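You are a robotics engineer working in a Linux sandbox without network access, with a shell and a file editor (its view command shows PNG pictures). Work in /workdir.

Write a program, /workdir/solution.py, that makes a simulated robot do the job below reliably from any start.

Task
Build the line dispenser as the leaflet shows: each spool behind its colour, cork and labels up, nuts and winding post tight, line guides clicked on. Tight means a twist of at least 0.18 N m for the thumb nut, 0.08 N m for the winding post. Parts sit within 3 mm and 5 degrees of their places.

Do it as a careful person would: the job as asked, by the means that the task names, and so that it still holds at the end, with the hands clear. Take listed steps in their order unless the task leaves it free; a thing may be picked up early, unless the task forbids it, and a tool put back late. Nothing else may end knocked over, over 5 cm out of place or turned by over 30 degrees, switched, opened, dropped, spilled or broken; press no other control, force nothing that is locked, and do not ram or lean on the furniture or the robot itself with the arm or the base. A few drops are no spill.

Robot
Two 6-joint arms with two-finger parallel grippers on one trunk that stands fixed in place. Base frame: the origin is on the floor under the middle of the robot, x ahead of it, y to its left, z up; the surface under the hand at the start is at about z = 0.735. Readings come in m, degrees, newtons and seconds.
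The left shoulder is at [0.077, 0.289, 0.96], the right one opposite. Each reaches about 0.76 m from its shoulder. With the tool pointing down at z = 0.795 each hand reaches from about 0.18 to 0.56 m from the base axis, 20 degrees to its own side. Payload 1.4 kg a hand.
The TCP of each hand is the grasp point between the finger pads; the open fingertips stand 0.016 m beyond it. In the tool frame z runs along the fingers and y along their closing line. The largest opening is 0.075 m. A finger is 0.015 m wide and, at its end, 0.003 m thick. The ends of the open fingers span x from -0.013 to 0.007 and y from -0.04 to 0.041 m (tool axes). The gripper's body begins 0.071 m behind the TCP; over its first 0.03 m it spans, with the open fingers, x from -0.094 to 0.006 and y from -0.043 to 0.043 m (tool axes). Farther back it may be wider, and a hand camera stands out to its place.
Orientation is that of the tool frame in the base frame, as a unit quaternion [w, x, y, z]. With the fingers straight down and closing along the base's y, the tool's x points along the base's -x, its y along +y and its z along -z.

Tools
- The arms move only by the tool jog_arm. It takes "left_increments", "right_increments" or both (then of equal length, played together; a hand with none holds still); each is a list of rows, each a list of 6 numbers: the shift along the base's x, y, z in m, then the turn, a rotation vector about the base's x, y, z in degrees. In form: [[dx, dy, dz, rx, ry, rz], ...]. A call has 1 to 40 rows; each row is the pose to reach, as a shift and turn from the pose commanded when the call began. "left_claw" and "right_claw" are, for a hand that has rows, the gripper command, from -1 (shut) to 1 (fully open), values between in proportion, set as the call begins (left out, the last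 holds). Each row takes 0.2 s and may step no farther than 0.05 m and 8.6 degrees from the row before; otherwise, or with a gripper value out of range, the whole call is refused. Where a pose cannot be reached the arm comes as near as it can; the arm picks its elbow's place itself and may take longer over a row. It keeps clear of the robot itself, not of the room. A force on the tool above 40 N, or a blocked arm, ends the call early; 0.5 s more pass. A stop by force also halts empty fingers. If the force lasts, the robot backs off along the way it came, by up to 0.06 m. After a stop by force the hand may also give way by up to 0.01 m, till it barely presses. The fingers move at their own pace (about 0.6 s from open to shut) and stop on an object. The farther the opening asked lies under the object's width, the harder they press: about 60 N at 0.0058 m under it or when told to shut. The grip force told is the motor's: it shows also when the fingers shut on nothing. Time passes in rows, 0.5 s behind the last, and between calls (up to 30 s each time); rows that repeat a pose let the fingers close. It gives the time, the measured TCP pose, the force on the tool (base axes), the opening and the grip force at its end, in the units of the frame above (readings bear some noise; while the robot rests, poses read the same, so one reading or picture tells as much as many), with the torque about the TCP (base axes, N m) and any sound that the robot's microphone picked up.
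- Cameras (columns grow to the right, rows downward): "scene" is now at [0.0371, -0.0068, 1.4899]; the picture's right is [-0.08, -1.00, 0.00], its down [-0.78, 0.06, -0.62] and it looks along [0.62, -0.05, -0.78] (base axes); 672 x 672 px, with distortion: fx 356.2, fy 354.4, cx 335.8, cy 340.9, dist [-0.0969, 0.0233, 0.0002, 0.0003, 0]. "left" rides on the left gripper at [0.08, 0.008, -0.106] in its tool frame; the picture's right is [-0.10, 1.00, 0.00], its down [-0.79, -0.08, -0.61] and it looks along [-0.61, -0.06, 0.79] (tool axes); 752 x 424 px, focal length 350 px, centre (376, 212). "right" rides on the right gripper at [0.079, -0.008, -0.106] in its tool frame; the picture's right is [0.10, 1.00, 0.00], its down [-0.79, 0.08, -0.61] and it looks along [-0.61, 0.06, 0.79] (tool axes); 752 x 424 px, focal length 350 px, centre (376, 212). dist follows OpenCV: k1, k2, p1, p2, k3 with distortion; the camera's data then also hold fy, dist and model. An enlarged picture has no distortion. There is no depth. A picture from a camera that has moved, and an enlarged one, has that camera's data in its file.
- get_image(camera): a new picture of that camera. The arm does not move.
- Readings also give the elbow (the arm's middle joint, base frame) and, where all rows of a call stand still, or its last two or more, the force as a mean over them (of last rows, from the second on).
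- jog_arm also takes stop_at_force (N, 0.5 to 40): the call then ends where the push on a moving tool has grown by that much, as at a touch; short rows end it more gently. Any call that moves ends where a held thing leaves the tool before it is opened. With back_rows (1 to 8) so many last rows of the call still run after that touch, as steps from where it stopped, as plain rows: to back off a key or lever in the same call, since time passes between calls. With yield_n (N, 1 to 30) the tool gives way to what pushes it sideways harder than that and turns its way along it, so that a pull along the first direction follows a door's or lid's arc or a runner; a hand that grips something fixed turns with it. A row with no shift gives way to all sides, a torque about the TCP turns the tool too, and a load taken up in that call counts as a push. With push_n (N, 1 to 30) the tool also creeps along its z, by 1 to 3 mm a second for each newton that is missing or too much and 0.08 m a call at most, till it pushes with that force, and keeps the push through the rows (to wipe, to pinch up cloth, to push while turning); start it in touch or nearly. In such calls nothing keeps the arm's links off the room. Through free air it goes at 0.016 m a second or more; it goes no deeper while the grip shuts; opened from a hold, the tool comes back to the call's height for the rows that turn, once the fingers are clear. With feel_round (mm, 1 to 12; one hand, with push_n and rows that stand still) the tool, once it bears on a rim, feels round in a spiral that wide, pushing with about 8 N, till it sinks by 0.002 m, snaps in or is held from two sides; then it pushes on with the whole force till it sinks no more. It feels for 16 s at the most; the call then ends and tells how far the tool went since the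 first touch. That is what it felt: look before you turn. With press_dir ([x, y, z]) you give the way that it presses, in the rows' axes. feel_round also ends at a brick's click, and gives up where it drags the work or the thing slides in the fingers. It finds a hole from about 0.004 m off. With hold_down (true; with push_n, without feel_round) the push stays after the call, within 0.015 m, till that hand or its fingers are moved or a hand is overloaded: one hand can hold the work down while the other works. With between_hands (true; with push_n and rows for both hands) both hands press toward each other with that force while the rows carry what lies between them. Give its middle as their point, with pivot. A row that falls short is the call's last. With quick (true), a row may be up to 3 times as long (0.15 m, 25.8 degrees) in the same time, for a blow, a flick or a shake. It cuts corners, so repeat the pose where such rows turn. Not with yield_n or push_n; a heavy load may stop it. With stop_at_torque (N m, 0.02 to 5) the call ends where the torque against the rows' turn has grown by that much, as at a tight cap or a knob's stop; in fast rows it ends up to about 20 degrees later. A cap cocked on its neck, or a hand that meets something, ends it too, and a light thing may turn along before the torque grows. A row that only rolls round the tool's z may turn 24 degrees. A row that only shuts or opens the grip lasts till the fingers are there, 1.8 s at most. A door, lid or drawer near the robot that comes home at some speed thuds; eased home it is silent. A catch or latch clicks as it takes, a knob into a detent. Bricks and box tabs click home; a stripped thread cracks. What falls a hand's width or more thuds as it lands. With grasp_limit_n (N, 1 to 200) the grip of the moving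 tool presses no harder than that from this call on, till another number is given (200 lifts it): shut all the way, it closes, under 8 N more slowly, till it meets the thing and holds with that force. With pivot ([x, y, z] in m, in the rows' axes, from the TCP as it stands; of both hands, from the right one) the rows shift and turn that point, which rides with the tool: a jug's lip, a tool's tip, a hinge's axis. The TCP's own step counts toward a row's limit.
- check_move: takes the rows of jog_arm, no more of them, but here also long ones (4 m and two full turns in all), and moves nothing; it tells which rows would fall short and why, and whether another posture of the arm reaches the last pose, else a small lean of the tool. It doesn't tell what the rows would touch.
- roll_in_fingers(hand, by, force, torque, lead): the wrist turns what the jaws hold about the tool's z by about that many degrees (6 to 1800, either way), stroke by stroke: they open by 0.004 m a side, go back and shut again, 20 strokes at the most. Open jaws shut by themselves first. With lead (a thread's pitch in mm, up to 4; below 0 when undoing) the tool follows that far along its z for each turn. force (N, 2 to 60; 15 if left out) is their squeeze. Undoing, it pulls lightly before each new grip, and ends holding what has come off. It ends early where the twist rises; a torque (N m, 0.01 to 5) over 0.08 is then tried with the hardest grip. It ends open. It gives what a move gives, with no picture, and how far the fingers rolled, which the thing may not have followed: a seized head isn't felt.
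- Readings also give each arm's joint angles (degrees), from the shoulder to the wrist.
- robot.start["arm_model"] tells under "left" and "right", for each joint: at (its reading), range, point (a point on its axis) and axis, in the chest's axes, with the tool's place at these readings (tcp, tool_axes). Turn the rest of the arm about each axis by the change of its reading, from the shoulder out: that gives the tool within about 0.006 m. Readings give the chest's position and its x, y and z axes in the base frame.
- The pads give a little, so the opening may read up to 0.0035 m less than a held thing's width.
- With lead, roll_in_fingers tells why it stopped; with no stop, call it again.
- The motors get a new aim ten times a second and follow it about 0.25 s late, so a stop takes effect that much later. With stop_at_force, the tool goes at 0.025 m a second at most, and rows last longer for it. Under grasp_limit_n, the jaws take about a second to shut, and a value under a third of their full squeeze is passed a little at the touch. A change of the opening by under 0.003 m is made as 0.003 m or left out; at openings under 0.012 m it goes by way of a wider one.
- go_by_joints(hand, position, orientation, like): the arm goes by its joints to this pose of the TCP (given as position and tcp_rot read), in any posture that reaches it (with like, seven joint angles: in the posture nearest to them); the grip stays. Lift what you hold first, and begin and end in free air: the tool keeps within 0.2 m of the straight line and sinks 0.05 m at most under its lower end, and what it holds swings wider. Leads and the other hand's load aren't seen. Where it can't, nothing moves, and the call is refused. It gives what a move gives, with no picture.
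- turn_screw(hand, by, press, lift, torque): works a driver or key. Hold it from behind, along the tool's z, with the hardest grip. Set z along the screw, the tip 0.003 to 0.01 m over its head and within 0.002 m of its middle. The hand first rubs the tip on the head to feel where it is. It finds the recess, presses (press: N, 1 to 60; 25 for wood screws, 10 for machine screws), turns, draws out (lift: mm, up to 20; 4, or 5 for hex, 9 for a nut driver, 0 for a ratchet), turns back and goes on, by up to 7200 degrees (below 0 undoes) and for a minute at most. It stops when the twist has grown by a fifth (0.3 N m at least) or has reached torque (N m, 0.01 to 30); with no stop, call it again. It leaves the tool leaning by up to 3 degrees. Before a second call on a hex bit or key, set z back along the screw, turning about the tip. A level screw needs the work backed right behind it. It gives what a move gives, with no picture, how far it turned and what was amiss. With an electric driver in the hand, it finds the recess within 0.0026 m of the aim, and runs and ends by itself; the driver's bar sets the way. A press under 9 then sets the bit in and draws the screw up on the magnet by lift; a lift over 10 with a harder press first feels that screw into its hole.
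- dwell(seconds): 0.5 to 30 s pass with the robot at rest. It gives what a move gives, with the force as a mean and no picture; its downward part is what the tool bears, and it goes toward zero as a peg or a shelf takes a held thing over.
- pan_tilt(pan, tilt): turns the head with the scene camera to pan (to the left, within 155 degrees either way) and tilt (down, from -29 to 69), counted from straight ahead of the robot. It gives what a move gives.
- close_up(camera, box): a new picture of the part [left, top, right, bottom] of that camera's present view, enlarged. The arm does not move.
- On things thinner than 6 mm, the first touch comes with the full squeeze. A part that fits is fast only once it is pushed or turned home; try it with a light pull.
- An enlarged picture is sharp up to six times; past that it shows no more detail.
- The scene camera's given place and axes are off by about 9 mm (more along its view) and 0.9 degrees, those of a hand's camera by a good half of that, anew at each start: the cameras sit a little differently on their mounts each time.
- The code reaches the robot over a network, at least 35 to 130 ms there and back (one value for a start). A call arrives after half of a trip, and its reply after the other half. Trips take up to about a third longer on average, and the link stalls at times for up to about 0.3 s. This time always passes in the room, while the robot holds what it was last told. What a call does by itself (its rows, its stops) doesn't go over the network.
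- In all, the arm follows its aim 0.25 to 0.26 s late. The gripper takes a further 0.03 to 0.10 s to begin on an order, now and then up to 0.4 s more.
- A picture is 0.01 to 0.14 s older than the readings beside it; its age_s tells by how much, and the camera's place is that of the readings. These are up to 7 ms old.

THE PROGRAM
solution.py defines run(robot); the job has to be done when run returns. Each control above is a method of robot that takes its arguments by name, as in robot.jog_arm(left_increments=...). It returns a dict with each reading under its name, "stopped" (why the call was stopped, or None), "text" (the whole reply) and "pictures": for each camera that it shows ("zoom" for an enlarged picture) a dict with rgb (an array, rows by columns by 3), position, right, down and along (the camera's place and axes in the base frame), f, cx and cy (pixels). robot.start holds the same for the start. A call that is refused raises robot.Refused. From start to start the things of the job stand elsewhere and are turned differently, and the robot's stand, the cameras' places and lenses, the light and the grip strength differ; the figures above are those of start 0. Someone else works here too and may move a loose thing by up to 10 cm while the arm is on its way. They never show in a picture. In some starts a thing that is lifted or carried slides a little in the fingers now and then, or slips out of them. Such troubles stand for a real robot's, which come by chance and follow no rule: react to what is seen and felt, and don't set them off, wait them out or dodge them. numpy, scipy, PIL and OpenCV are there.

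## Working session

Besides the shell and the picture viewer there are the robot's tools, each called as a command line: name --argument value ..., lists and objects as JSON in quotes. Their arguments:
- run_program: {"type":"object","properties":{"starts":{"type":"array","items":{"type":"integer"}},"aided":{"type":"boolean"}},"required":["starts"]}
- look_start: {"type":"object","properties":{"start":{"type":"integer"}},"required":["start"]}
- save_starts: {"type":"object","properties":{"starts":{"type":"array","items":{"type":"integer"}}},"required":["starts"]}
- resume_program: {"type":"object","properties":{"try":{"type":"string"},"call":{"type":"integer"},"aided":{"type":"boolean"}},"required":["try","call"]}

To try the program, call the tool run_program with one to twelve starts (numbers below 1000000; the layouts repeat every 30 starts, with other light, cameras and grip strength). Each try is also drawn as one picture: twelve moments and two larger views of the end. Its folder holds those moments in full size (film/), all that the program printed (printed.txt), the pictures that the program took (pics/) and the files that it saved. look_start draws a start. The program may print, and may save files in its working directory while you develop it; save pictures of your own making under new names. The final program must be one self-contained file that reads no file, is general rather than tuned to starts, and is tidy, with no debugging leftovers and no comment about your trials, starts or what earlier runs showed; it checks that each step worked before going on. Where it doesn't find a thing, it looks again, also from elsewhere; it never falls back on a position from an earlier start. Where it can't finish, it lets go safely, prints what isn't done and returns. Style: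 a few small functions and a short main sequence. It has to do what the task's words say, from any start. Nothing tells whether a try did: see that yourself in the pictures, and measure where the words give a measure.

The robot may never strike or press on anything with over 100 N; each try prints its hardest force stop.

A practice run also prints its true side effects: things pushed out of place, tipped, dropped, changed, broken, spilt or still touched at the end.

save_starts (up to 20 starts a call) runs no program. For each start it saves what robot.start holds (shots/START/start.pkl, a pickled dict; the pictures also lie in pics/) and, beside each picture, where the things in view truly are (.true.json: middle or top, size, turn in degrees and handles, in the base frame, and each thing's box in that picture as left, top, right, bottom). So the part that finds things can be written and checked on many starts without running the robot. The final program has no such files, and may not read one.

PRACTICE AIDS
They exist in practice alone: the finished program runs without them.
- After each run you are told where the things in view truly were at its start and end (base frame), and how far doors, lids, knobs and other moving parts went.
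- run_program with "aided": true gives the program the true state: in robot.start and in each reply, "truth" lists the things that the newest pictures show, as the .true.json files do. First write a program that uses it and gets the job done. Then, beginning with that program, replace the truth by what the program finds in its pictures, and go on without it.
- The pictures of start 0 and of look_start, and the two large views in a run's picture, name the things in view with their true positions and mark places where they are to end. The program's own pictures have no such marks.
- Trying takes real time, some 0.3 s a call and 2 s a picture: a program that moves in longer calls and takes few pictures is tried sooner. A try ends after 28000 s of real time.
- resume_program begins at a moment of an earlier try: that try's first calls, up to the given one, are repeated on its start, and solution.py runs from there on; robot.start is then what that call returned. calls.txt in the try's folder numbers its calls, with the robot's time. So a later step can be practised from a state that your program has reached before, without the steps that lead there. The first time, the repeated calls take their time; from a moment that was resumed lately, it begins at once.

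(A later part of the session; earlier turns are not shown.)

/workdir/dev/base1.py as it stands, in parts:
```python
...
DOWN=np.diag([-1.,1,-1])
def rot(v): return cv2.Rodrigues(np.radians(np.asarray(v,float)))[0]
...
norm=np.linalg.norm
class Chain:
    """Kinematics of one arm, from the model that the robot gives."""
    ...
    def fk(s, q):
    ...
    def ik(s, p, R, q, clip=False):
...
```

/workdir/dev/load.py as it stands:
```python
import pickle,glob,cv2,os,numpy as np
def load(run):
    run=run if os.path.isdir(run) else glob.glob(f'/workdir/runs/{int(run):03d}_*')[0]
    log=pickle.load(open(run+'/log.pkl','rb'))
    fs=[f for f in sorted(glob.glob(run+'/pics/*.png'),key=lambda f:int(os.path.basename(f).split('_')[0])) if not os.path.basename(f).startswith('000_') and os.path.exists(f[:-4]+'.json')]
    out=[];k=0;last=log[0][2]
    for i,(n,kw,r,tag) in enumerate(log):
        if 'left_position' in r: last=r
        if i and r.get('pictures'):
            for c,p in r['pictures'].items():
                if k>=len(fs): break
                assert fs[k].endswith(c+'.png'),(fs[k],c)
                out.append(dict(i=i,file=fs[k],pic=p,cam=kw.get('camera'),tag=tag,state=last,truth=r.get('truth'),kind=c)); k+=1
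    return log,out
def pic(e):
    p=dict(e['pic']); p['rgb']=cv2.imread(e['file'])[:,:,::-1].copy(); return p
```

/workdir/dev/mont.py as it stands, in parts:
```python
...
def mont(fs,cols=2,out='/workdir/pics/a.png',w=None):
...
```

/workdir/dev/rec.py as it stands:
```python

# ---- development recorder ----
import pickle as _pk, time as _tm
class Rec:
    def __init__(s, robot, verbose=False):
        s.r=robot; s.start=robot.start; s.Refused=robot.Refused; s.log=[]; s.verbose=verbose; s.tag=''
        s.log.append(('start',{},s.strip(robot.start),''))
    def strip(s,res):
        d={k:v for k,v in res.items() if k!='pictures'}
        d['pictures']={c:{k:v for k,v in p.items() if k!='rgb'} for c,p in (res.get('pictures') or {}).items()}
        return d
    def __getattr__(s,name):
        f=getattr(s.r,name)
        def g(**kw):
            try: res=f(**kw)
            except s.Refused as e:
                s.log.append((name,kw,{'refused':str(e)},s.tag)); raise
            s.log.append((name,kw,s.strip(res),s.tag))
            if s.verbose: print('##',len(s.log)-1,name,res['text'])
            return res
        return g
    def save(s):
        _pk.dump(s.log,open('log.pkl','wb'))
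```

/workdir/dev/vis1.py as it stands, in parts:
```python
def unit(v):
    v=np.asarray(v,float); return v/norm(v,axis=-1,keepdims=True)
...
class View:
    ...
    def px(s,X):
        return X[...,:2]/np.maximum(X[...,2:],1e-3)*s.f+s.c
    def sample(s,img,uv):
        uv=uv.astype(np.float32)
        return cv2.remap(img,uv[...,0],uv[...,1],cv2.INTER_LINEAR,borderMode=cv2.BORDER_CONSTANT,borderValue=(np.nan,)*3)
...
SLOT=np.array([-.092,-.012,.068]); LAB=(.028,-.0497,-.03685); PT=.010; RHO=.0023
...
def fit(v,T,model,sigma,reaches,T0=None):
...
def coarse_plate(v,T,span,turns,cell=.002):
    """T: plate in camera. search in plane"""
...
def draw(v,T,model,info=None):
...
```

View /workdir/pics/a.png

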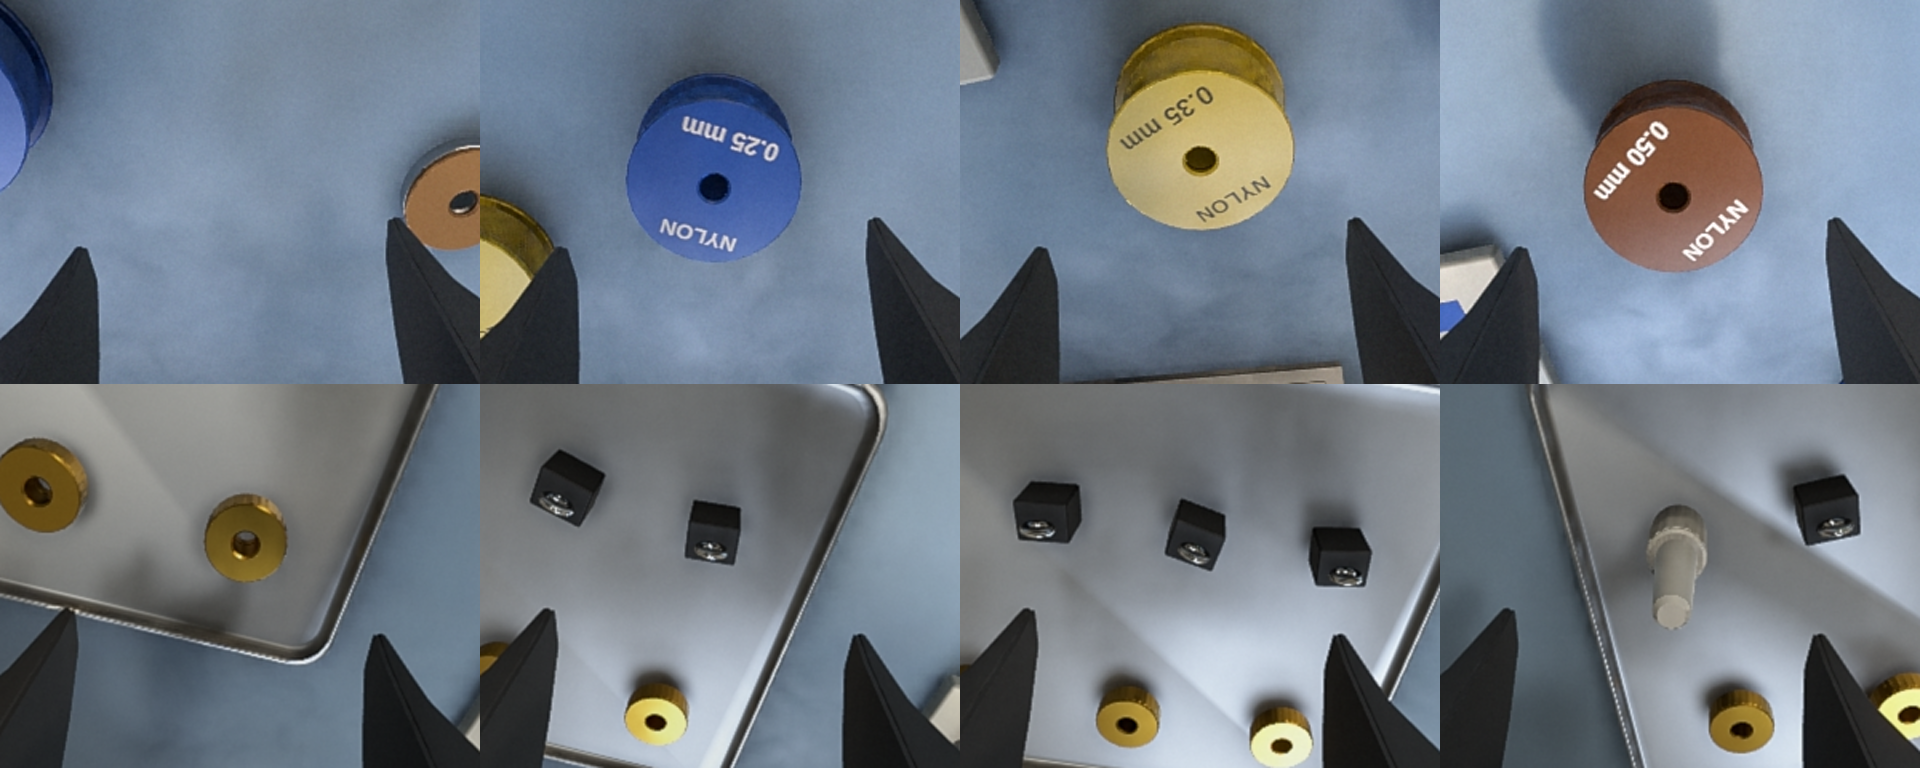

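```bash
cd /workdir/dev; python - <<'E'
exec(open('base1.py').read())
import pickle
d=pickle.load(open('../shots/0/start.pkl','rb'))
print([k for k in d]); 
ch=Chain(d,'left'); print(ch.lo,ch.hi,ch.pt,ch.ax)
def ok(p,R,m=3):
    q=ch.ik(np.array(p),R,np.array([0,40,80,50,90,0.])); pp,RR=ch.fk(q)[:2]
    return norm(pp-p)<1e-3 and np.all(q>ch.lo+m) and np.all(q<ch.hi-m) and q[2]>25, q
sh=ch.pt[0]
for z in (.745,.78,.81,.85,.88):
  for yaw in (0,45,90):
    out=[]
    for tilt in (0,10,20,30,40,50):
        R=rot([0,0,yaw])@rot([0,-tilt,0])@DOWN
        rs=[r for r in np.arange(.1,.8,.01) if ok([sh[0]+r,sh[1],z],R)[0]]
        out.append(f'{min(rs):.2f}-{max(rs):.2f}' if rs else '-')
    print(z,yaw,*out)
print(ok([sh[0]+.45,sh[1],.8],DOWN))
E
grep -n . ../runs/009_start0/calls.txt | head -5; python - <<'E'
import pickle
l=pickle.load(open('/workdir/runs/009_start0/log.pkl','rb'))
print(l[1][2]['text']); print(l[1][2].keys())
E
```

```text
['stopped', 'text', 'time', 'left_position', 'left_tcp_rot', 'left_wrist_force', 'left_wrist_torque', 'left_width', 'left_grip_force', 'left_joint angles', 'left_elbow', 'right_position', 'right_tcp_rot', 'right_wrist_force', 'right_wrist_torque', 'right_width', 'right_grip_force', 'right_joint angles', 'right_elbow', 'chest position', 'chest axes', 'head pan, tilt', 'pictures', 'arm_model']
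[-148.  -88.    2.  -88.    2. -118.] [173. 118. 175.  88. 178. 118.] [[0.06 0.3  0.92]
 [0.08 0.29 0.96]
 [0.14 0.25 1.21]
 [0.36 0.12 1.2 ]
 [0.39 0.1  1.13]
 [0.36 0.12 1.09]] [[ 0.    0.   -1.  ]
 [ 0.53  0.85  0.  ]
 [ 0.53  0.85  0.  ]
 [ 0.53  0.85  0.  ]
 [ 0.85 -0.53  0.01]
 [-0.01  0.02  1.  ]]
0.745 0 0.10-0.48 0.12-0.53 0.16-0.57 0.20-0.61 0.24-0.65 0.28-0.68
0.745 45 0.10-0.50 0.12-0.53 0.15-0.56 0.17-0.59 0.19-0.61 0.20-0.64
0.745 90 0.11-0.53 0.12-0.53 0.11-0.53 0.12-0.52 0.21-0.51 0.34-0.50
0.78 0 0.10-0.48 0.10-0.52 0.14-0.57 0.19-0.61 0.24-0.65 0.28-0.68
0.78 45 0.10-0.49 0.10-0.52 0.13-0.55 0.15-0.58 0.17-0.61 0.19-0.64
0.78 90 0.10-0.52 0.10-0.52 0.10-0.52 0.12-0.52 0.21-0.51 0.34-0.50
0.81 0 0.10-0.48 0.10-0.52 0.10-0.56 0.16-0.60 0.22-0.65 0.27-0.68
0.81 45 0.10-0.49 0.10-0.52 0.10-0.55 0.11-0.58 0.13-0.61 0.11-0.64
0.81 90 0.10-0.52 0.10-0.52 0.10-0.52 0.12-0.52 0.21-0.51 0.34-0.49
0.85 0 0.10-0.47 0.10-0.51 0.10-0.55 0.10-0.60 0.12-0.64 0.24-0.68
0.85 45 0.10-0.48 0.10-0.51 0.10-0.54 0.10-0.57 0.10-0.60 0.11-0.63
0.85 90 0.10-0.51 0.10-0.51 0.10-0.51 0.12-0.50 0.21-0.49 0.34-0.47
0.88 0 0.10-0.45 0.10-0.50 0.10-0.54 0.10-0.59 0.11-0.63 0.16-0.67
0.88 45 0.10-0.47 0.10-0.50 0.10-0.53 0.10-0.56 0.10-0.59 0.11-0.62
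0.88 90 0.10-0.50 0.10-0.50 0.10-0.49 0.12-0.49 0.21-0.47 0.34-0.45
(np.True_, array([ 0.  , 59.52, 56.49, 63.99, 90.  , -0.01]))
1:1 2.4 s jog_arm
2:2 3.6 s jog_arm
3:3 3.7 s get_image
4:4 5.1 s jog_arm
5:5 5.2 s get_image
time: 2.4
left_position: [0.301, 0.2672, 0.8762]
left_tcp_rot: [-0.186, -0.008, 0.983, -0.003]
left_wrist_force: [-0.3, 0.3, 2.5]
left_mean force: [0.32, -0.29, 1.24]
left_wrist_torque: [0.01, 0.03, 0.09]
left_width: 0.0749
left_grip_force: 0.1
left_joint angles: [5.1, 27.9, 0.0, 101.5, 71.8, 87.6, 5.6]
left_elbow: [0.203, 0.2868, 1.1929]
right_position: [0.2525, -0.4744, 0.956]
right_tcp_rot: [-0.01, 0.004, 1.0, 0.002]
right_wrist_force: [0.6, -0.7, -0.1]
right_mean force: [-0.19, 0.09, -0.13]
right_wrist_torque: [0.04, -0.01, 0.03]
right_width: 0.0749
right_grip_force: 0.0
right_joint angles: [-36.3, 6.1, 0.0, 103.8, 71.2, 90.3, -35.7]
right_elbow: [0.0991, -0.328, 1.2232]
left joints allow a turn about the tool's z of: [130.0, -120.0]
chest position: [-0.0, 0.0001, 0.9599]
chest axes: [[1.0, 0.0, 0.0], [0.0, 1.0, 0.0], [0.0, 0.0, 1.0]]
head pan, tilt: [-4.7, 51.7]
dict_keys(['stopped', 'text', 'time', 'left_position', 'left_tcp_rot', 'left_wrist_force', 'left_mean force', 'left_wrist_torque', 'left_width', 'left_grip_force', 'left_joint angles', 'left_elbow', 'right_position', 'right_tcp_rot', 'right_wrist_force', 'right_mean force', 'right_wrist_torque', 'right_width', 'right_grip_force', 'right_joint angles', 'right_elbow', "left joints allow a turn about the tool's z of", 'chest position', 'chest axes', 'head pan, tilt', 'truth', 'pictures'])
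```

```bash
cd /workdir/dev; cat > arm.py <<'E'
import numpy as np, cv2
from scipy.spatial.transform import Rotation as Rot
np.set_printoptions(precision=2, suppress=True, linewidth=170)
DOWN=np.diag([-1.,1,-1]); UP=np.array([0,0,1.]); TABLE=.735
def rot(v): return cv2.Rodrigues(np.radians(np.asarray(v,float)))[0]
def rvec(R): return Rot.from_matrix(R).as_rotvec(degrees=True)
def quat(q): return Rot.from_quat([q[1],q[2],q[3],q[0]]).as_matrix()
def wrap(a,full=360): return (a+full/2)%full-full/2
def heading(v): return np.degrees(np.arctan2(v[1],v[0]))
def facing(yaw,tilt=0): return rot([0,0,yaw])@rot([0,-tilt,0])@DOWN
norm=np.linalg.norm
def pose(R,p):
    T=np.eye(4); T[:3,:3]=R; T[:3,3]=p; return T
inv=np.linalg.inv
def apply(T,P): return np.asarray(P)@T[:3,:3].T+T[:3,3]
class Chain:
    def __init__(s, start, side):
        m = start['arm_model'][side]
        use = [0, 1, 3, 4, 5, 6]
        s.at = np.array(m['at'])[use]
        s.lo, s.hi = np.array(m['range'])[use].T
        s.pt = np.array(m['point'])[use] + start['chest position']
        s.ax = np.array(m['axis'])[use]
        s.ax /= np.linalg.norm(s.ax, axis=1)[:, None]
        s.p0 = np.array(m['tcp']) + start['chest position']
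        s.R0 = Rot.from_matrix(np.array(m['tool_axes']).T).as_matrix()
    def fk(s, q):
        R, t = np.eye(3), np.zeros(3)
        pts, axs = [], []
        for a, c, d in zip(s.ax, s.pt, q - s.at):
            pts.append(R @ c + t); axs.append(R @ a)
            Rj = cv2.Rodrigues(a * np.radians(d))[0]
            t = R @ (c - Rj @ c) + t
            R = R @ Rj
        p = R @ s.p0 + t
        axs, pts = np.array(axs), np.array(pts)
        J = np.vstack([np.cross(axs, p - pts).T, axs.T])
        return p, R @ s.R0, J, pts, axs
    def ik(s, p, R, q):
        q = q.copy()
        for _ in range(40):
            pp, RR, J = s.fk(q)[:3]
            e = np.r_[p - pp, np.radians(rvec(R @ RR.T))]
            if np.abs(e).max() < 1e-6: break
            dq = np.degrees(np.linalg.solve(J.T @ J + 1e-6 * np.eye(6), J.T @ e))
            q += dq / max(1, np.abs(dq).max() / 15)
        return q
PLAY=np.array([0.33,1.35,0.8,0.6,0.68,0.55]); BACK=np.array([1.5,4.5,3.5,2.8,2.2,2.2])
class Arm:
    def __init__(s,robot,side,model=None):
        s.robot=robot; s.side=side; s.ch=Chain(model or robot.start,side); s.sg=1 if side=='left' else -1
        s.sh=s.ch.pt[0]*[1,1,0]
        s.take(robot.start); s.resync(); s.lag=PLAY.copy(); s.fix=np.eye(4)
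    def resync(s): s.pc,s.Rc=s.p.copy(),s.R.copy()
    def take(s,r):
        s.last=r
        s.p=np.array(r[s.side+'_position']); s.R=quat(r[s.side+'_tcp_rot'])
        s.q=s.ch.ik(s.p,s.R,np.delete(r[s.side+'_joint angles'],2))
        s.F=np.array(r[s.side+'_wrist_force']); s.Tq=np.array(r[s.side+'_wrist_torque']); s.w=r[s.side+'_width']
        return r
    def play(s,poses,opening=None,**kw):
        for i in range(0,len(poses),40):
            part=poses[i:i+40]
            kw[s.side+'_increments']=[[*map(float,p-s.pc),*map(float,rvec(R@s.Rc.T))] for p,R in part]
            if opening is not None: kw[s.side+'_claw']=float(np.clip(opening/.0375-1,-1,1))
            r=s.take(s.robot.jog_arm(**kw)); s.pc,s.Rc=part[-1]
            if r['stopped'] or 'push_n' in kw:
                s.resync(); break
        return r
    def az(s,p): return heading(p-s.sh)
    def line(s,p0,R0,p1,R1,step=.03):
        da=wrap(s.az(p1)-s.az(p0)); back=rot([0,0,-da])
        d=back@(p1-s.sh)+s.sh-p0; w=rvec(back@R1@R0.T)
        at=lambda t:(rot([0,0,da*t])@(p0+d*t-s.sh)+s.sh,rot([0,0,da*t])@rot(w*t)@R0)
        arc=np.radians(abs(da))*max(norm((p-s.sh)[:2]) for p in(p0,p1))
        n=int(np.ceil(max(np.hypot(norm(d),arc)/step,norm(w+[0,0,da])/7,(norm(w[:2])+abs(w[2]+da))/8,1)))
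        return [at(t) for t in np.arange(1,n+1)/n]
    def go(s,*goals,step=.03,hold=0,**kw):
        poses=[(s.pc,s.Rc)]
        for p,R in goals: poses+=s.line(*poses[-1],np.array(p,float),R,step)
        return s.play(poses[1:]+poses[-1:]*hold,**kw)
    def shift(s,d,w=(0,0,0),step=.03,hold=0,**kw):
        d=np.asarray(d,float); w=np.asarray(w,float)
        n=int(max(1,np.ceil(norm(d)/step),np.ceil(norm(w)/7)))
        return s.play([(s.pc+d*t,rot(w*t)@s.Rc) for t in np.minimum(1,np.arange(1,n+1+hold)/n)],**kw)
    def settle(s,p,R,**kw):
        p=np.array(p,float)
        q=s.ch.ik(p,R,s.q); way=np.sign(s.ch.ik(p-.01*UP,R,q)-q); way[[0,4,5]]=1
        aim=q+way*s.lag
        poses=[s.ch.fk(aim-way*BACK*t)[:2] for t in(1,1,.8,.6,.4,.2,0,0)]
        lead=s.line(s.pc,s.Rc,*poses[0],.025)[:-1]
        r=s.play(lead+poses,**kw)
        if not r['stopped']: s.lag=way*(aim-s.q)
        return r
    def reaches(s,p,R,m=3):
        p=np.array(p,float); az=s.az(p)
        q=s.ch.ik(p,R,np.array([-az,40,80,50,90,0.]))
        return norm(s.ch.fk(q)[0]-p)<1e-3 and np.all(q>s.ch.lo+m) and np.all(q<s.ch.hi-m) and q[2]>25
    def least_tilt(s,p,yaw=None):
        for t in range(0,56,2):
            R=facing(s.az(p) if yaw is None else yaw,t)
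            if s.reaches(p,R) and s.reaches(p+.04*UP,R): return R
    def grip(s,opening,**kw): return s.play([(s.pc,s.Rc)],opening=opening,**kw)
    @property
    def H(s): return pose(s.R,s.p)
    def look(s,box=None):
        r=s.robot.close_up(camera=s.side,box=[int(b) for b in box]) if box is not None else s.robot.get_image(camera=s.side)
        s.seen=r
        v=View(r['pictures']['zoom' if box is not None else s.side]); v.H=s.H
        v.T=s.H@s.fix@inv(s.H)@v.T
        return v
    def park(s,**kw):
        p=np.array([.2,.54*s.sg,.95]); return s.go((p,facing(s.az(p))),**kw)
E
sed -i '/^def pose(R,p):/,/^def apply/d' vis1.py; head -8 vis1.py
cat > cal.py <<'E'
TIP=np.array([.0065,.0015,.014])
def finger_tip(v,shade,C,side,width):
    x,y=np.meshgrid(np.arange(.034,-.022,-.0002),side*(width/2+np.arange(-.014,.024,.0002)),indexing='ij')
    uv=v.px(apply(inv(C),np.stack([x,y,np.full_like(x,.016)],-1)))
    dark=(v.sample(shade,uv)<.66).astype(np.uint8)
    lab=cv2.connectedComponents(cv2.morphologyEx(dark,cv2.MORPH_OPEN,np.ones((5,5))))[1]
    if not lab.any(): return None
    m=lab==np.bincount(lab[lab>0]).argmax()
    top=np.nonzero(m.any(1))[0][0]
    if top==0 or top>len(m)-20 or m[top+4].sum()>28: return None
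    return uv[top,int(round(np.nonzero(m[top+4])[0].mean()))]
def mount_error(views,widths):
    grey=[cv2.GaussianBlur(v.rgb.mean(-1),(0,0),.7) for v in views]
    behind=np.max([g/np.median(g[:140]) for g in grey],0)
    C=inv(views[0].H)@views[0].T; P,uv=[],[]
    for v,g,w in zip(views,grey,widths):
        shade=g/np.median(g[:140])/np.maximum(behind,.8)
        for side in(-1,1):
            t=finger_tip(v,shade,C,side,w)
            if t is not None: P.append((TIP+[0,w/2,0])*[1,side,1]); uv.append(t)
    if len(P)<5: return None,9
    fix=lambda x:C@pose(rot(x[3:]),x[:3]*1e-3)@inv(C)
    miss=lambda x:np.r_[(v.px(apply(inv(fix(x)@C),P))-uv).ravel()/.4,x/[5,5,7,.6,.8,.8]]
    x=least_squares(miss,np.zeros(6),loss='soft_l1').x
    print('  cal',x,len(P),(miss(x)[:-6]*.4).round(1))
    return fix(x),np.abs(miss(x)[:-6]).max()*.4
from scipy.optimize import least_squares
E
cat > t7.py <<'E'
for f in('arm.py','vis1.py','cal.py'): exec(open(f).read())
from load import *
for r in ('009_start0','009_start13','009_start22'):
    log,P=load('/workdir/runs/'+r); F=[e for e in P if e['tag']=='f']
    for side,E in(('left',F[:3]),('right',F[4:7])):
        V=[]
        for e in E:
            v=View(pic(e)); d=e['state']; v.H=pose(quat(d[side+'_tcp_rot']),d[side+'_position']); V.append(v)
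        fx,err=mount_error(V,[e['state'][side+'_width'] for e in E]); print(r,side,err)
E
python t7.py
```

```text
def unit(v):
    v=np.asarray(v,float); return v/norm(v,axis=-1,keepdims=True)
def opponent(rgb):
    L=np.log(rgb+10)
    return np.stack([L.mean(-1),L[...,0]-L[...,1],L[...,1]-L[...,2]],-1)
class View:
    def __init__(s,pic):
        s.rgb=pic['rgb'].astype(np.float32)
  cal [-2.2  -3.38  9.02  0.08  0.06 -0.35] 6 [-0.   0.1  0.1  0.1  0.  -0.1 -0.1 -0.   0.2  0.1 -0.3 -0.2]
009_start0 left 0.28354565793250686
  cal [-3.92  1.96 -0.22 -0.08  0.1   0.12] 6 [ 0.1 -0.1  0.4 -0.  -0.2  0.3 -0.2  0.   0.4 -0.2 -0.3  0.1]
009_start0 right 0.42620891034761144
  cal [-6.26 -0.08  4.95  0.01  0.05  0.01] 6 [ 0.1 -0.   0.1 -0.  -0.2  0.   0.  -0.   0.3 -0.  -0.6  0. ]
009_start13 left 0.5594529226952432
  cal [ -0.33   1.72 -10.54  -0.05  -0.02  -0.01] 6 [-0.1 -0.   0.1  0.   0.1  0.  -0.1 -0.   0.3  0.  -0.3 -0. ]
009_start13 right 0.25190883524771834
  cal [-6.07 -0.3  -0.89  0.03  0.32 -0.32] 6 [88.2 56.2 -0.   0.2 -0.6 -0.3  0.6 -0.  -0.2 -0.2 -0.3 -0.2]
009_start22 left 88.23087563845229
  cal [ -1.11  -4.35 -18.02   0.12   0.12   0.2 ] 6 [ 0.1 -0.   0.1  0.2 -0.1  0.3  0.  -0.1  0.1 -0.2 -0.1 -0. ]
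009_start22 right 0.26439169905083304
```

```bash
cd /workdir/dev; python - <<'E'
s=open('arm.py').read()
s=s.replace("s.take(robot.start); s.resync(); s.lag=PLAY.copy(); s.fix=np.eye(4)","s.lean=np.zeros(3); s.sag=0.; s.lag=PLAY.copy(); s.fix=np.eye(4); s.take(robot.start); s.resync()")
s=s.replace("def resync(s): s.pc,s.Rc=s.p.copy(),s.R.copy()","def resync(s): s.pc,s.Rc=s.pr.copy(),s.Rr.copy()")
s=s.replace("""s.p=np.array(r[s.side+'_position']); s.R=quat(r[s.side+'_tcp_rot'])
        s.q=s.ch.ik(s.p,s.R,np.delete(r[s.side+'_joint angles'],2))""","""s.pr=np.array(r[s.side+'_position']); s.Rr=quat(r[s.side+'_tcp_rot'])
        s.q=s.ch.ik(s.pr,s.Rr,np.delete(r[s.side+'_joint angles'],2))""")
s=s.replace("for p,R in goals: poses+=s.line(*poses[-1],np.array(p,float),R,step)","for p,R in goals: poses+=s.line(*poses[-1],*s.raw(p,R),step)")
s=s.replace("""        p=np.array(p,float)
        q=s.ch.ik(p,R,s.q); way""","""        p,R=s.raw(p,R)
        q=s.ch.ik(p,R,s.q); way""")
s=s.replace("p=np.array(p,float); az=s.az(p)","p,R=s.raw(p,R); az=s.az(p)")
s=s.replace("""    @property
    def H(s): return pose(s.R,s.p)""","""    def tip(s,p): return rot(rot([0,0,s.az(p)])@s.lean)
    def raw(s,p,R): return p-s.sag*UP,s.tip(p).T@R
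    @property
    def p(s): return s.pr+s.sag*UP
    @property
    def R(s): return s.tip(s.pr)@s.Rr
    @property
    def H(s): return pose(s.R,s.p)
    def level(s,T,z):
        held=inv(s.H)@T
        s.lean=s.lean+rot([0,0,-s.az(s.p)])@np.degrees(np.cross(T[:3,2],UP))
        s.sag+=z-(s.H@held)[2,3]
        return s.H@held""")
s=s.replace("v.T=s.H@s.fix@inv(s.H)@v.T","v.T=s.H@s.fix@inv(pose(s.Rr,s.pr))@v.T")
open('arm.py','w').write(s)
s=open('cal.py').read()
s=s.replace("return fix(x),np.abs(miss(x)[:-6]).max()*.4","return fix(x),np.sort(np.abs(miss(x)[:-6]).reshape(-1,2).max(1))[4]*.4")
s+='''
def calibrate(a):
    for y in(.27,.2,.36):
        a.go(([.27,y*a.sg,.87],facing(0,-18)),hold=1); V,W=[],[]
        for w in(.075,.05,.025):
            a.grip(w); V.append(a.look()); W.append(a.w)
        fix,err=mount_error(V,W)
        if err<1: a.fix=fix; return
'''
open('cal.py','w').write(s)
E
cat > util.py <<'E'
def run(robot):
    robot=Rec(robot)
    try: main(robot)
    finally: robot.save()
def tr(r,name): return [t for t in r.get('truth') or [] if t['name']==name]
def show(r,*names):
    for n in names:
        for t in tr(r,n): print('    T',n,t['centre'],t['yaw'],t['tilt'])
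def st(a,m=''):
    r=a.last; print(m,'p',(a.p*1e3).round(1),'r',rvec(a.R@DOWN).round(1),'F',a.F,'Tq',a.Tq,'w',a.w,r[a.side+'_grip_force'],r['stopped'] or '',[l for l in r['text'].split('\n') if ':' not in l or not l.startswith(('left','right','time','chest','head'))])
def true_plate(r):
    t=tr(r,'dispenser base')[0]; return pose(rot([0,0,t['yaw']]),[*t['centre'][:2],.745])
def see_plate(a,T):
    v=a.look(); Tc=inv(v.T)@T
    Tc,sc=coarse_plate(v,Tc,.04,range(-8,9,4))
    Tc,info=fit(v,Tc,plate_model,np.array([.02,.02,.02,.1,.1,.1]),(24,16,8,4,3))
    T=a.level(v.T@Tc,.745); print('  plate',(T[:3,3]*1e3).round(1),heading(T[:3,0]).round(1),info['n'],round(info['rms'],2),'lean',a.lean,round(a.sag*1e3,1))
    return T
E
cat > mk.sh <<'E'
cd /workdir/dev; cat arm.py vis1.py cal.py rec.py util.py "$@" > ../solution.py; python -m py_compile ../solution.py
E
cat > e7.py <<'E'
def main(robot):
    L,R=Arm(robot,'left'),Arm(robot,'right')
    for a in(L,R): calibrate(a); a.park(opening=.075)
    r=robot.get_image(camera='scene'); T=true_plate(r); show(r,'dispenser base')
    a=L; S=np.array([SLOT[0],.028,0])
    p=apply(T,S+[0,0,.11]); Rg=a.least_tilt(p); a.go((p,Rg),opening=.04); T=see_plate(a,T)
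    for z in(.09,.08):
        a.settle(apply(T,S+[0,0,z]),Rg); T=see_plate(a,T); st(a)
    a.go((apply(T,S+[0,0,.03]),Rg),step=.012,hold=1); T=see_plate(a,T); st(a,'down'); print(apply(inv(T),a.p)-S)
    a.grip(0); st(a,'shut'); a.look(); show(a.seen,'dispenser base')
    for d,w in(([-.05,0,0],0),([-.05,0,0],0),([0,0,0],20),([0,0,0],-40),([-.05,-.03,0],20)):
        a.shift(d,[0,0,w],step=.012,hold=2); st(a,'drag'); a.look(); show(a.seen,'dispenser base')
    a.grip(.04); a.shift([0,0,.07]); a.look(); show(a.seen,'dispenser base'); a.park()
E
sh mk.sh e7.py
```

```text
(no output)
```

run_program --starts '[9]' --aided true

```text
start 9: the program ran to its end; ended at 47 s after 41 calls; force stops 0; side effects: none; picture: runs/010_start9/film.png
truly, at the start (base frame, m): dispenser base middle [0.497, 0.045, 0.769], turned -88.0 degrees; brake disc middle [0.627, -0.074, 0.74], turned -98.0 degrees; suture spool middle [0.54, 0.329, 0.749], turned -106.0 degrees; brake disc middle [0.547, 0.414, 0.74], turned 177.0 degrees; suture spool middle [0.583, 0.241, 0.749], turned -64.0 degrees; brake disc middle [0.665, 0.056, 0.74], turned -173.0 degrees; suture spool middle [0.41, 0.252, 0.749], turned -52.0 degrees; thumb nut middle [0.496, -0.213, 0.747], turned 3.0 degrees; line guide middle [0.406, -0.217, 0.755], turned -79.0 degrees; thumb nut middle [0.499, -0.283, 0.747], turned 3.0 degrees; line guide middle [0.408, -0.269, 0.755], turned -99.0 degrees; thumb nut middle [0.502, -0.353, 0.747], turned 3.0 degrees; line guide middle [0.411, -0.321, 0.755], turned -82.0 degrees; winding post middle [0.418, -0.372, 0.77], turned 3.0 degrees; fittings tray middle [0.449, -0.29, 0.74], turned -87.0 degrees
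truly, at the end (base frame, m): dispenser base middle [0.444, 0.037, 0.769], turned -66.0 degrees; brake disc middle [0.627, -0.074, 0.74], turned -98.0 degrees; suture spool middle [0.54, 0.329, 0.749], turned -106.0 degrees; brake disc middle [0.547, 0.414, 0.74], turned 177.0 degrees; suture spool middle [0.583, 0.241, 0.749], turned -64.0 degrees; brake disc middle [0.665, 0.056, 0.74], turned -173.0 degrees; suture spool middle [0.41, 0.252, 0.749], turned -52.0 degrees; thumb nut middle [0.496, -0.213, 0.747], turned 3.0 degrees; line guide middle [0.406, -0.217, 0.755], turned -79.0 degrees; thumb nut middle [0.499, -0.283, 0.747], turned 3.0 degrees; line guide middle [0.408, -0.269, 0.755], turned -99.0 degrees; thumb nut middle [0.502, -0.353, 0.747], turned 3.0 degrees; line guide middle [0.411, -0.321, 0.755], turned -82.0 degrees; winding post middle [0.418, -0.372, 0.77], turned 3.0 degrees; fittings tray middle [0.449, -0.29, 0.74], turned -87.0 degrees
  cal [-1.17  2.18  3.3  -0.05  0.3   0.38] 6 [ 0.1  0.1  0.4  0.2  0.  -0.1 -0.3 -0.   0.   0.1 -0.1 -0.3]
  cal [ 4.63  2.03  0.95 -0.05 -0.36  0.19] 6 [-0.3  0.1 -0.   0.2  0.  -0.  -0.3 -0.2  0.4 -0.1  0.2  0. ]
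    T dispenser base [0.497, 0.045, 0.769] -88.0 0
  plate [491.8  42.4 745. ] -91.6 165 0.25 lean [-0.64  2.1   0.  ] -2.6
  plate [492.2  41.4 745. ] -91.4 172 0.31 lean [-0.62  1.99  0.  ] -0.8
 p [521.4 132.6 834. ] r [ -1.3  -7.6 -19.6] F [-5.   2.1  0.2] Tq [ 0.    0.02 -0.03] w 0.0398 0.0  []
  plate [493.   41.2 745. ] -91.4 156 0.27 lean [-0.7   2.27  0.  ] -2.5
 p [524.  132.  827.6] r [ -1.4  -8.2 -19.2] F [ 1.1 -0.1  1.8] Tq [-0.04  0.02 -0.02] w 0.0398 0.1  []
  plate [493.9  42.  745. ] -91.4 117 0.21 lean [-0.61  2.34  0.  ] -2.5
down p [527.7 131.8 788.3] r [ -1.7  -9.2 -19.1] F [ 1.3 -0.6  1.5] Tq [0.01 0.01 0.01] w 0.0398 0.1  []
[0.   0.   0.04]
shut p [528.8 131.4 788.3] r [ -1.6  -9.5 -19.1] F [-4.   1.4  2.7] Tq [ 0.01  0.01 -0.02] w 0.0072 50.5  []
    T dispenser base [0.497, 0.045, 0.769] -88.0 0
drag p [524.4 129.5 790.1] r [ -2.2 -18.5 -18.6] F [10.4 -0.3  2.4] Tq [-0.26  0.15 -0.16] w 0.0072 51.3  []
    T dispenser base [0.497, 0.045, 0.769] -88.0 0
drag p [501.4 131.2 791.2] r [ -1.1 -23.9 -16.5] F [14.6  1.3 -2.3] Tq [-0.32  0.   -0.04] w 0.0072 50.7  []
    T dispenser base [0.484, 0.046, 0.769] -83.0 0
drag p [500.6 133.3 790.9] r [  0.2 -24.1   1.8] F [12.5  1.  -0.5] Tq [ 0.09 -0.15 -0.19] w 0.0072 50.8  []
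    T dispenser base [0.484, 0.046, 0.769] -83.0 0
drag p [497.1 129.9 791.4] r [ -1.6 -22.9 -34.9] F [13.1  2.5 -0.4] Tq [-0.87  0.26  0.05] w 0.0077 51.0  []
    T dispenser base [0.481, 0.047, 0.769] -82.0 0
drag p [435.2 120.8 790. ] r [  2.3 -19.  -16.8] F [11.8  8.9  1.9] Tq [-0.86  0.29 -0.22] w 0.0077 50.6  []
    T dispenser base [0.445, 0.037, 0.769] -66.0 0
    T dispenser base [0.444, 0.037, 0.769] -66.0 0
```

```bash
cd /workdir/dev; cat > vis2.py <<'E'
SHAPES=dict(disc=[(.0185,0,.010)],spool=[(.026,0,.003),(.026,.025,.028)],nut=[(.0135,.006,.016)],post=[(.010,0,.016),(.006,.016,.062)])
HOLE=dict(disc=.0046,spool=.0046,nut=.0042)
def round_edges(kind,eye,n=48):
    a=np.linspace(0,2*np.pi,n,endpoint=False); out=np.c_[np.cos(a),np.sin(a),0*a]; P,Tn=[],[]
    for r,z0,z1 in SHAPES[kind]:
        near=out[out@eye>r]
        for o,z in((out,z1),(near,z0)): P.append(o*r+z*UP); Tn.append(np.cross(UP,o))
        if norm(eye[:2])>r:
            for sg in(-1,1):
                b=np.arctan2(eye[1],eye[0])+sg*np.arccos(r/norm(eye[:2])); z=np.arange(z0+.002,z1-.001,.0015)
                P.append(np.outer(z,UP)+[r*np.cos(b),r*np.sin(b),0]); Tn.append(np.tile(UP,(len(z),1)))
    if kind in HOLE: P.append(out[::2]*HOLE[kind]+z1*UP); Tn.append(np.cross(UP,out[::2]))
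    P,Tn=np.vstack(P),np.vstack(Tn); seen=np.ones(len(P),bool)
    for r,z0,z1 in SHAPES[kind]:
        for z in np.linspace(z0,z1,12):
            t=(z-P[:,2:])/(eye[2]-P[:,2:]); seen&=(t[:,0]<1e-4)|(norm((P+t*(eye-P))[:,:2],axis=1)>r-1e-4)
    return P[seen],Tn[seen]
GUIDE=np.array([.009,.007,.022])
def box_edges(eye):
    lo,hi=GUIDE*[-1,-1,0],GUIDE; P,Tn=[],[]
    front=lambda k,s:eye[k]>hi[k] if s else eye[k]<lo[k]
    for k in range(3):
        i,j=(k+1)%3,(k+2)%3
        for a in(0,1):
            for b in(0,1):
                if front(i,a)!=front(j,b):
                    for t in np.arange(lo[k]+.0015,hi[k]-.001,.001):
                        p=np.zeros(3); p[[k,i,j]]=t,(lo,hi)[a][i],(lo,hi)[b][j]; P.append(p); Tn.append(np.eye(3)[k])
    return np.array(P),np.array(Tn)
def part_model(kind):
    def model(eye):
        P,Tn=box_edges(eye) if kind=='guide' else round_edges(kind,eye)
        return [(P,Tn,unit(np.cross(Tn,eye-P)),0,1e3)]
    return model
def orient(v,blur):
    L=np.log(cv2.GaussianBlur(v.rgb,(0,0),1.0)+25)
    gx,gy=(cv2.Sobel(L,-1,*d)/8 for d in((1,0),(0,1)))
    c,s,m=(gx*gx-gy*gy).mean(-1),(2*gx*gy).mean(-1),(gx*gx+gy*gy).mean(-1)
    return cv2.GaussianBlur(np.dstack([c,s])/(m+.012**2)[...,None],(0,0),blur)
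def search(v,T,model,span,cell,turns=(0,),blur=1.):
    """T in camera. returns score map and poses"""
    O=orient(v,blur); g=np.arange(-span,span+1e-9,cell); G=np.stack(np.meshgrid(g,g,[0]),-1).reshape(-1,3)
    best=np.full(len(G),-1.); turn=np.zeros(len(G))
    for a in turns:
        Ta=T@pose(rot([0,0,a]),[0,0,0]); P,Tn=model(inv(Ta)[:3,3])[0][:2]
        X=apply(Ta,P); t=unit(v.px(X+1e-4*Tn@Ta[:3,:3].T)-v.px(X))
        want=np.c_[t[:,1]**2-t[:,0]**2,-2*t[:,0]*t[:,1]]
        uv=v.px((G@T[:3,:3].T)[:,None].astype(np.float32)+X[None].astype(np.float32))
        sc=np.einsum('gpk,pk->g',np.nan_to_num(v.sample(O,uv)),want)/len(P)
        turn[sc>best]=a; best=np.maximum(best,sc)
    k=best.argmax()
    return T@pose(rot([0,0,turn[k]]),G[k]),best[k],best.reshape(len(g),-1)
E
cat > t8.py <<'E'
for f in('arm.py','vis1.py','vis2.py'): exec(open(f).read())
from load import *; from mont import mont
import time
log,P=load(5); ims=[]
K={'brake disc':'disc','suture spool':'spool','thumb nut':'nut','line guide':'guide','winding post':'post'}
for e in P:
    if e['tag'] not in K: continue
    kind=K[e['tag']]; v=View(pic(e)); side=e['kind']; p=np.array(e['state'][side+'_position'])
    c=[t for t in e['truth'] if t['name']==e['tag']]
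    if not c: continue
    t=min(c,key=lambda t:norm(t['centre'][:2]-p[:2]))
    T=pose(rot([0,0,t['yaw']]),[*t['centre'][:2],t['foot_top_z'][0]]); t0=time.time()
    m=part_model(kind)
    Tc,sc,_=search(v,inv(v.T)@T,m,.024,.001,range(-90,90,10) if kind=='guide' else (0,))
    Tc,info=fit(v,Tc,m,np.array([.003,.003,.005,.05,.05,.1]),(4,3,2))
    W=v.T@Tc; print(kind,round(sc,2),((W[:3,3]-T[:3,3])*1e3).round(1),rvec(W[:3,:3]@T[:3,:3].T),info['n'],len(m(inv(Tc)[:3,3])[0][0]),round(info['rms'],2),round(time.time()-t0,2))
    u=v.px(Tc[:3,3]+Tc[:3,2]*.015).astype(int)
    big=View(dict(pic(e),rgb=cv2.resize(pic(e)['rgb'],None,fx=3,fy=3,interpolation=cv2.INTER_CUBIC),f=v.f*3,cx=e['pic']['cx']*3,cy=e['pic']['cy']*3))
    im=np.pad(draw(big,Tc,m),((300,300),(300,300),(0,0))); ims.append(im[u[1]*3+300-190:u[1]*3+300+190,u[0]*3+300-190:u[0]*3+300+190])
mont(ims,4)
E
python t8.py
```

```text
disc 0.77 [4.1 4.2 5.5] [ 1.16 -1.81  0.01] 89 104 0.4 0.06
disc 0.44 [ 18.1 -10.    0.8] [-1.2  -2.64 -0.06] 60 104 0.71 0.06
spool 0.72 [1.1 2.6 7.7] [-0.44 -2.49  0.06] 118 129 0.53 0.07
spool 0.73 [-1.1 -0.9  4.4] [ 0.43 -3.54  0.11] 109 133 0.63 0.07
spool 0.85 [-4.6  1.4  4.6] [-0.62 -1.06  0.02] 121 131 0.55 0.07
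nut 0.79 [-3.6 -2.5  4.7] [ 2.06 -1.57 -0.19] 90 103 0.48 0.06
nut 0.79 [-1.7 -3.8  5.4] [-0.61 -1.34  0.05] 87 103 0.51 0.06
nut 0.8 [-2.1 -4.2  5.5] [ 0.9  -2.99 -0.05] 92 103 0.44 0.07
guide 0.88 [ 0.7  2.1 -5. ] [ 2.35 -1.17 -0.17] 93 96 0.14 0.45
guide 0.82 [ 2.1 -1.4 -7.6] [ 1.55 -0.34 -0.6 ] 95 96 0.12 0.43
guide 0.8 [ 0.9 -2.2 -7. ] [ 2.1  -1.46 -0.76] 96 96 0.19 0.32
post 0.46 [-4.6 -3.1  0.6] [1.34 0.47 0.02] 137 206 0.79 0.09
```

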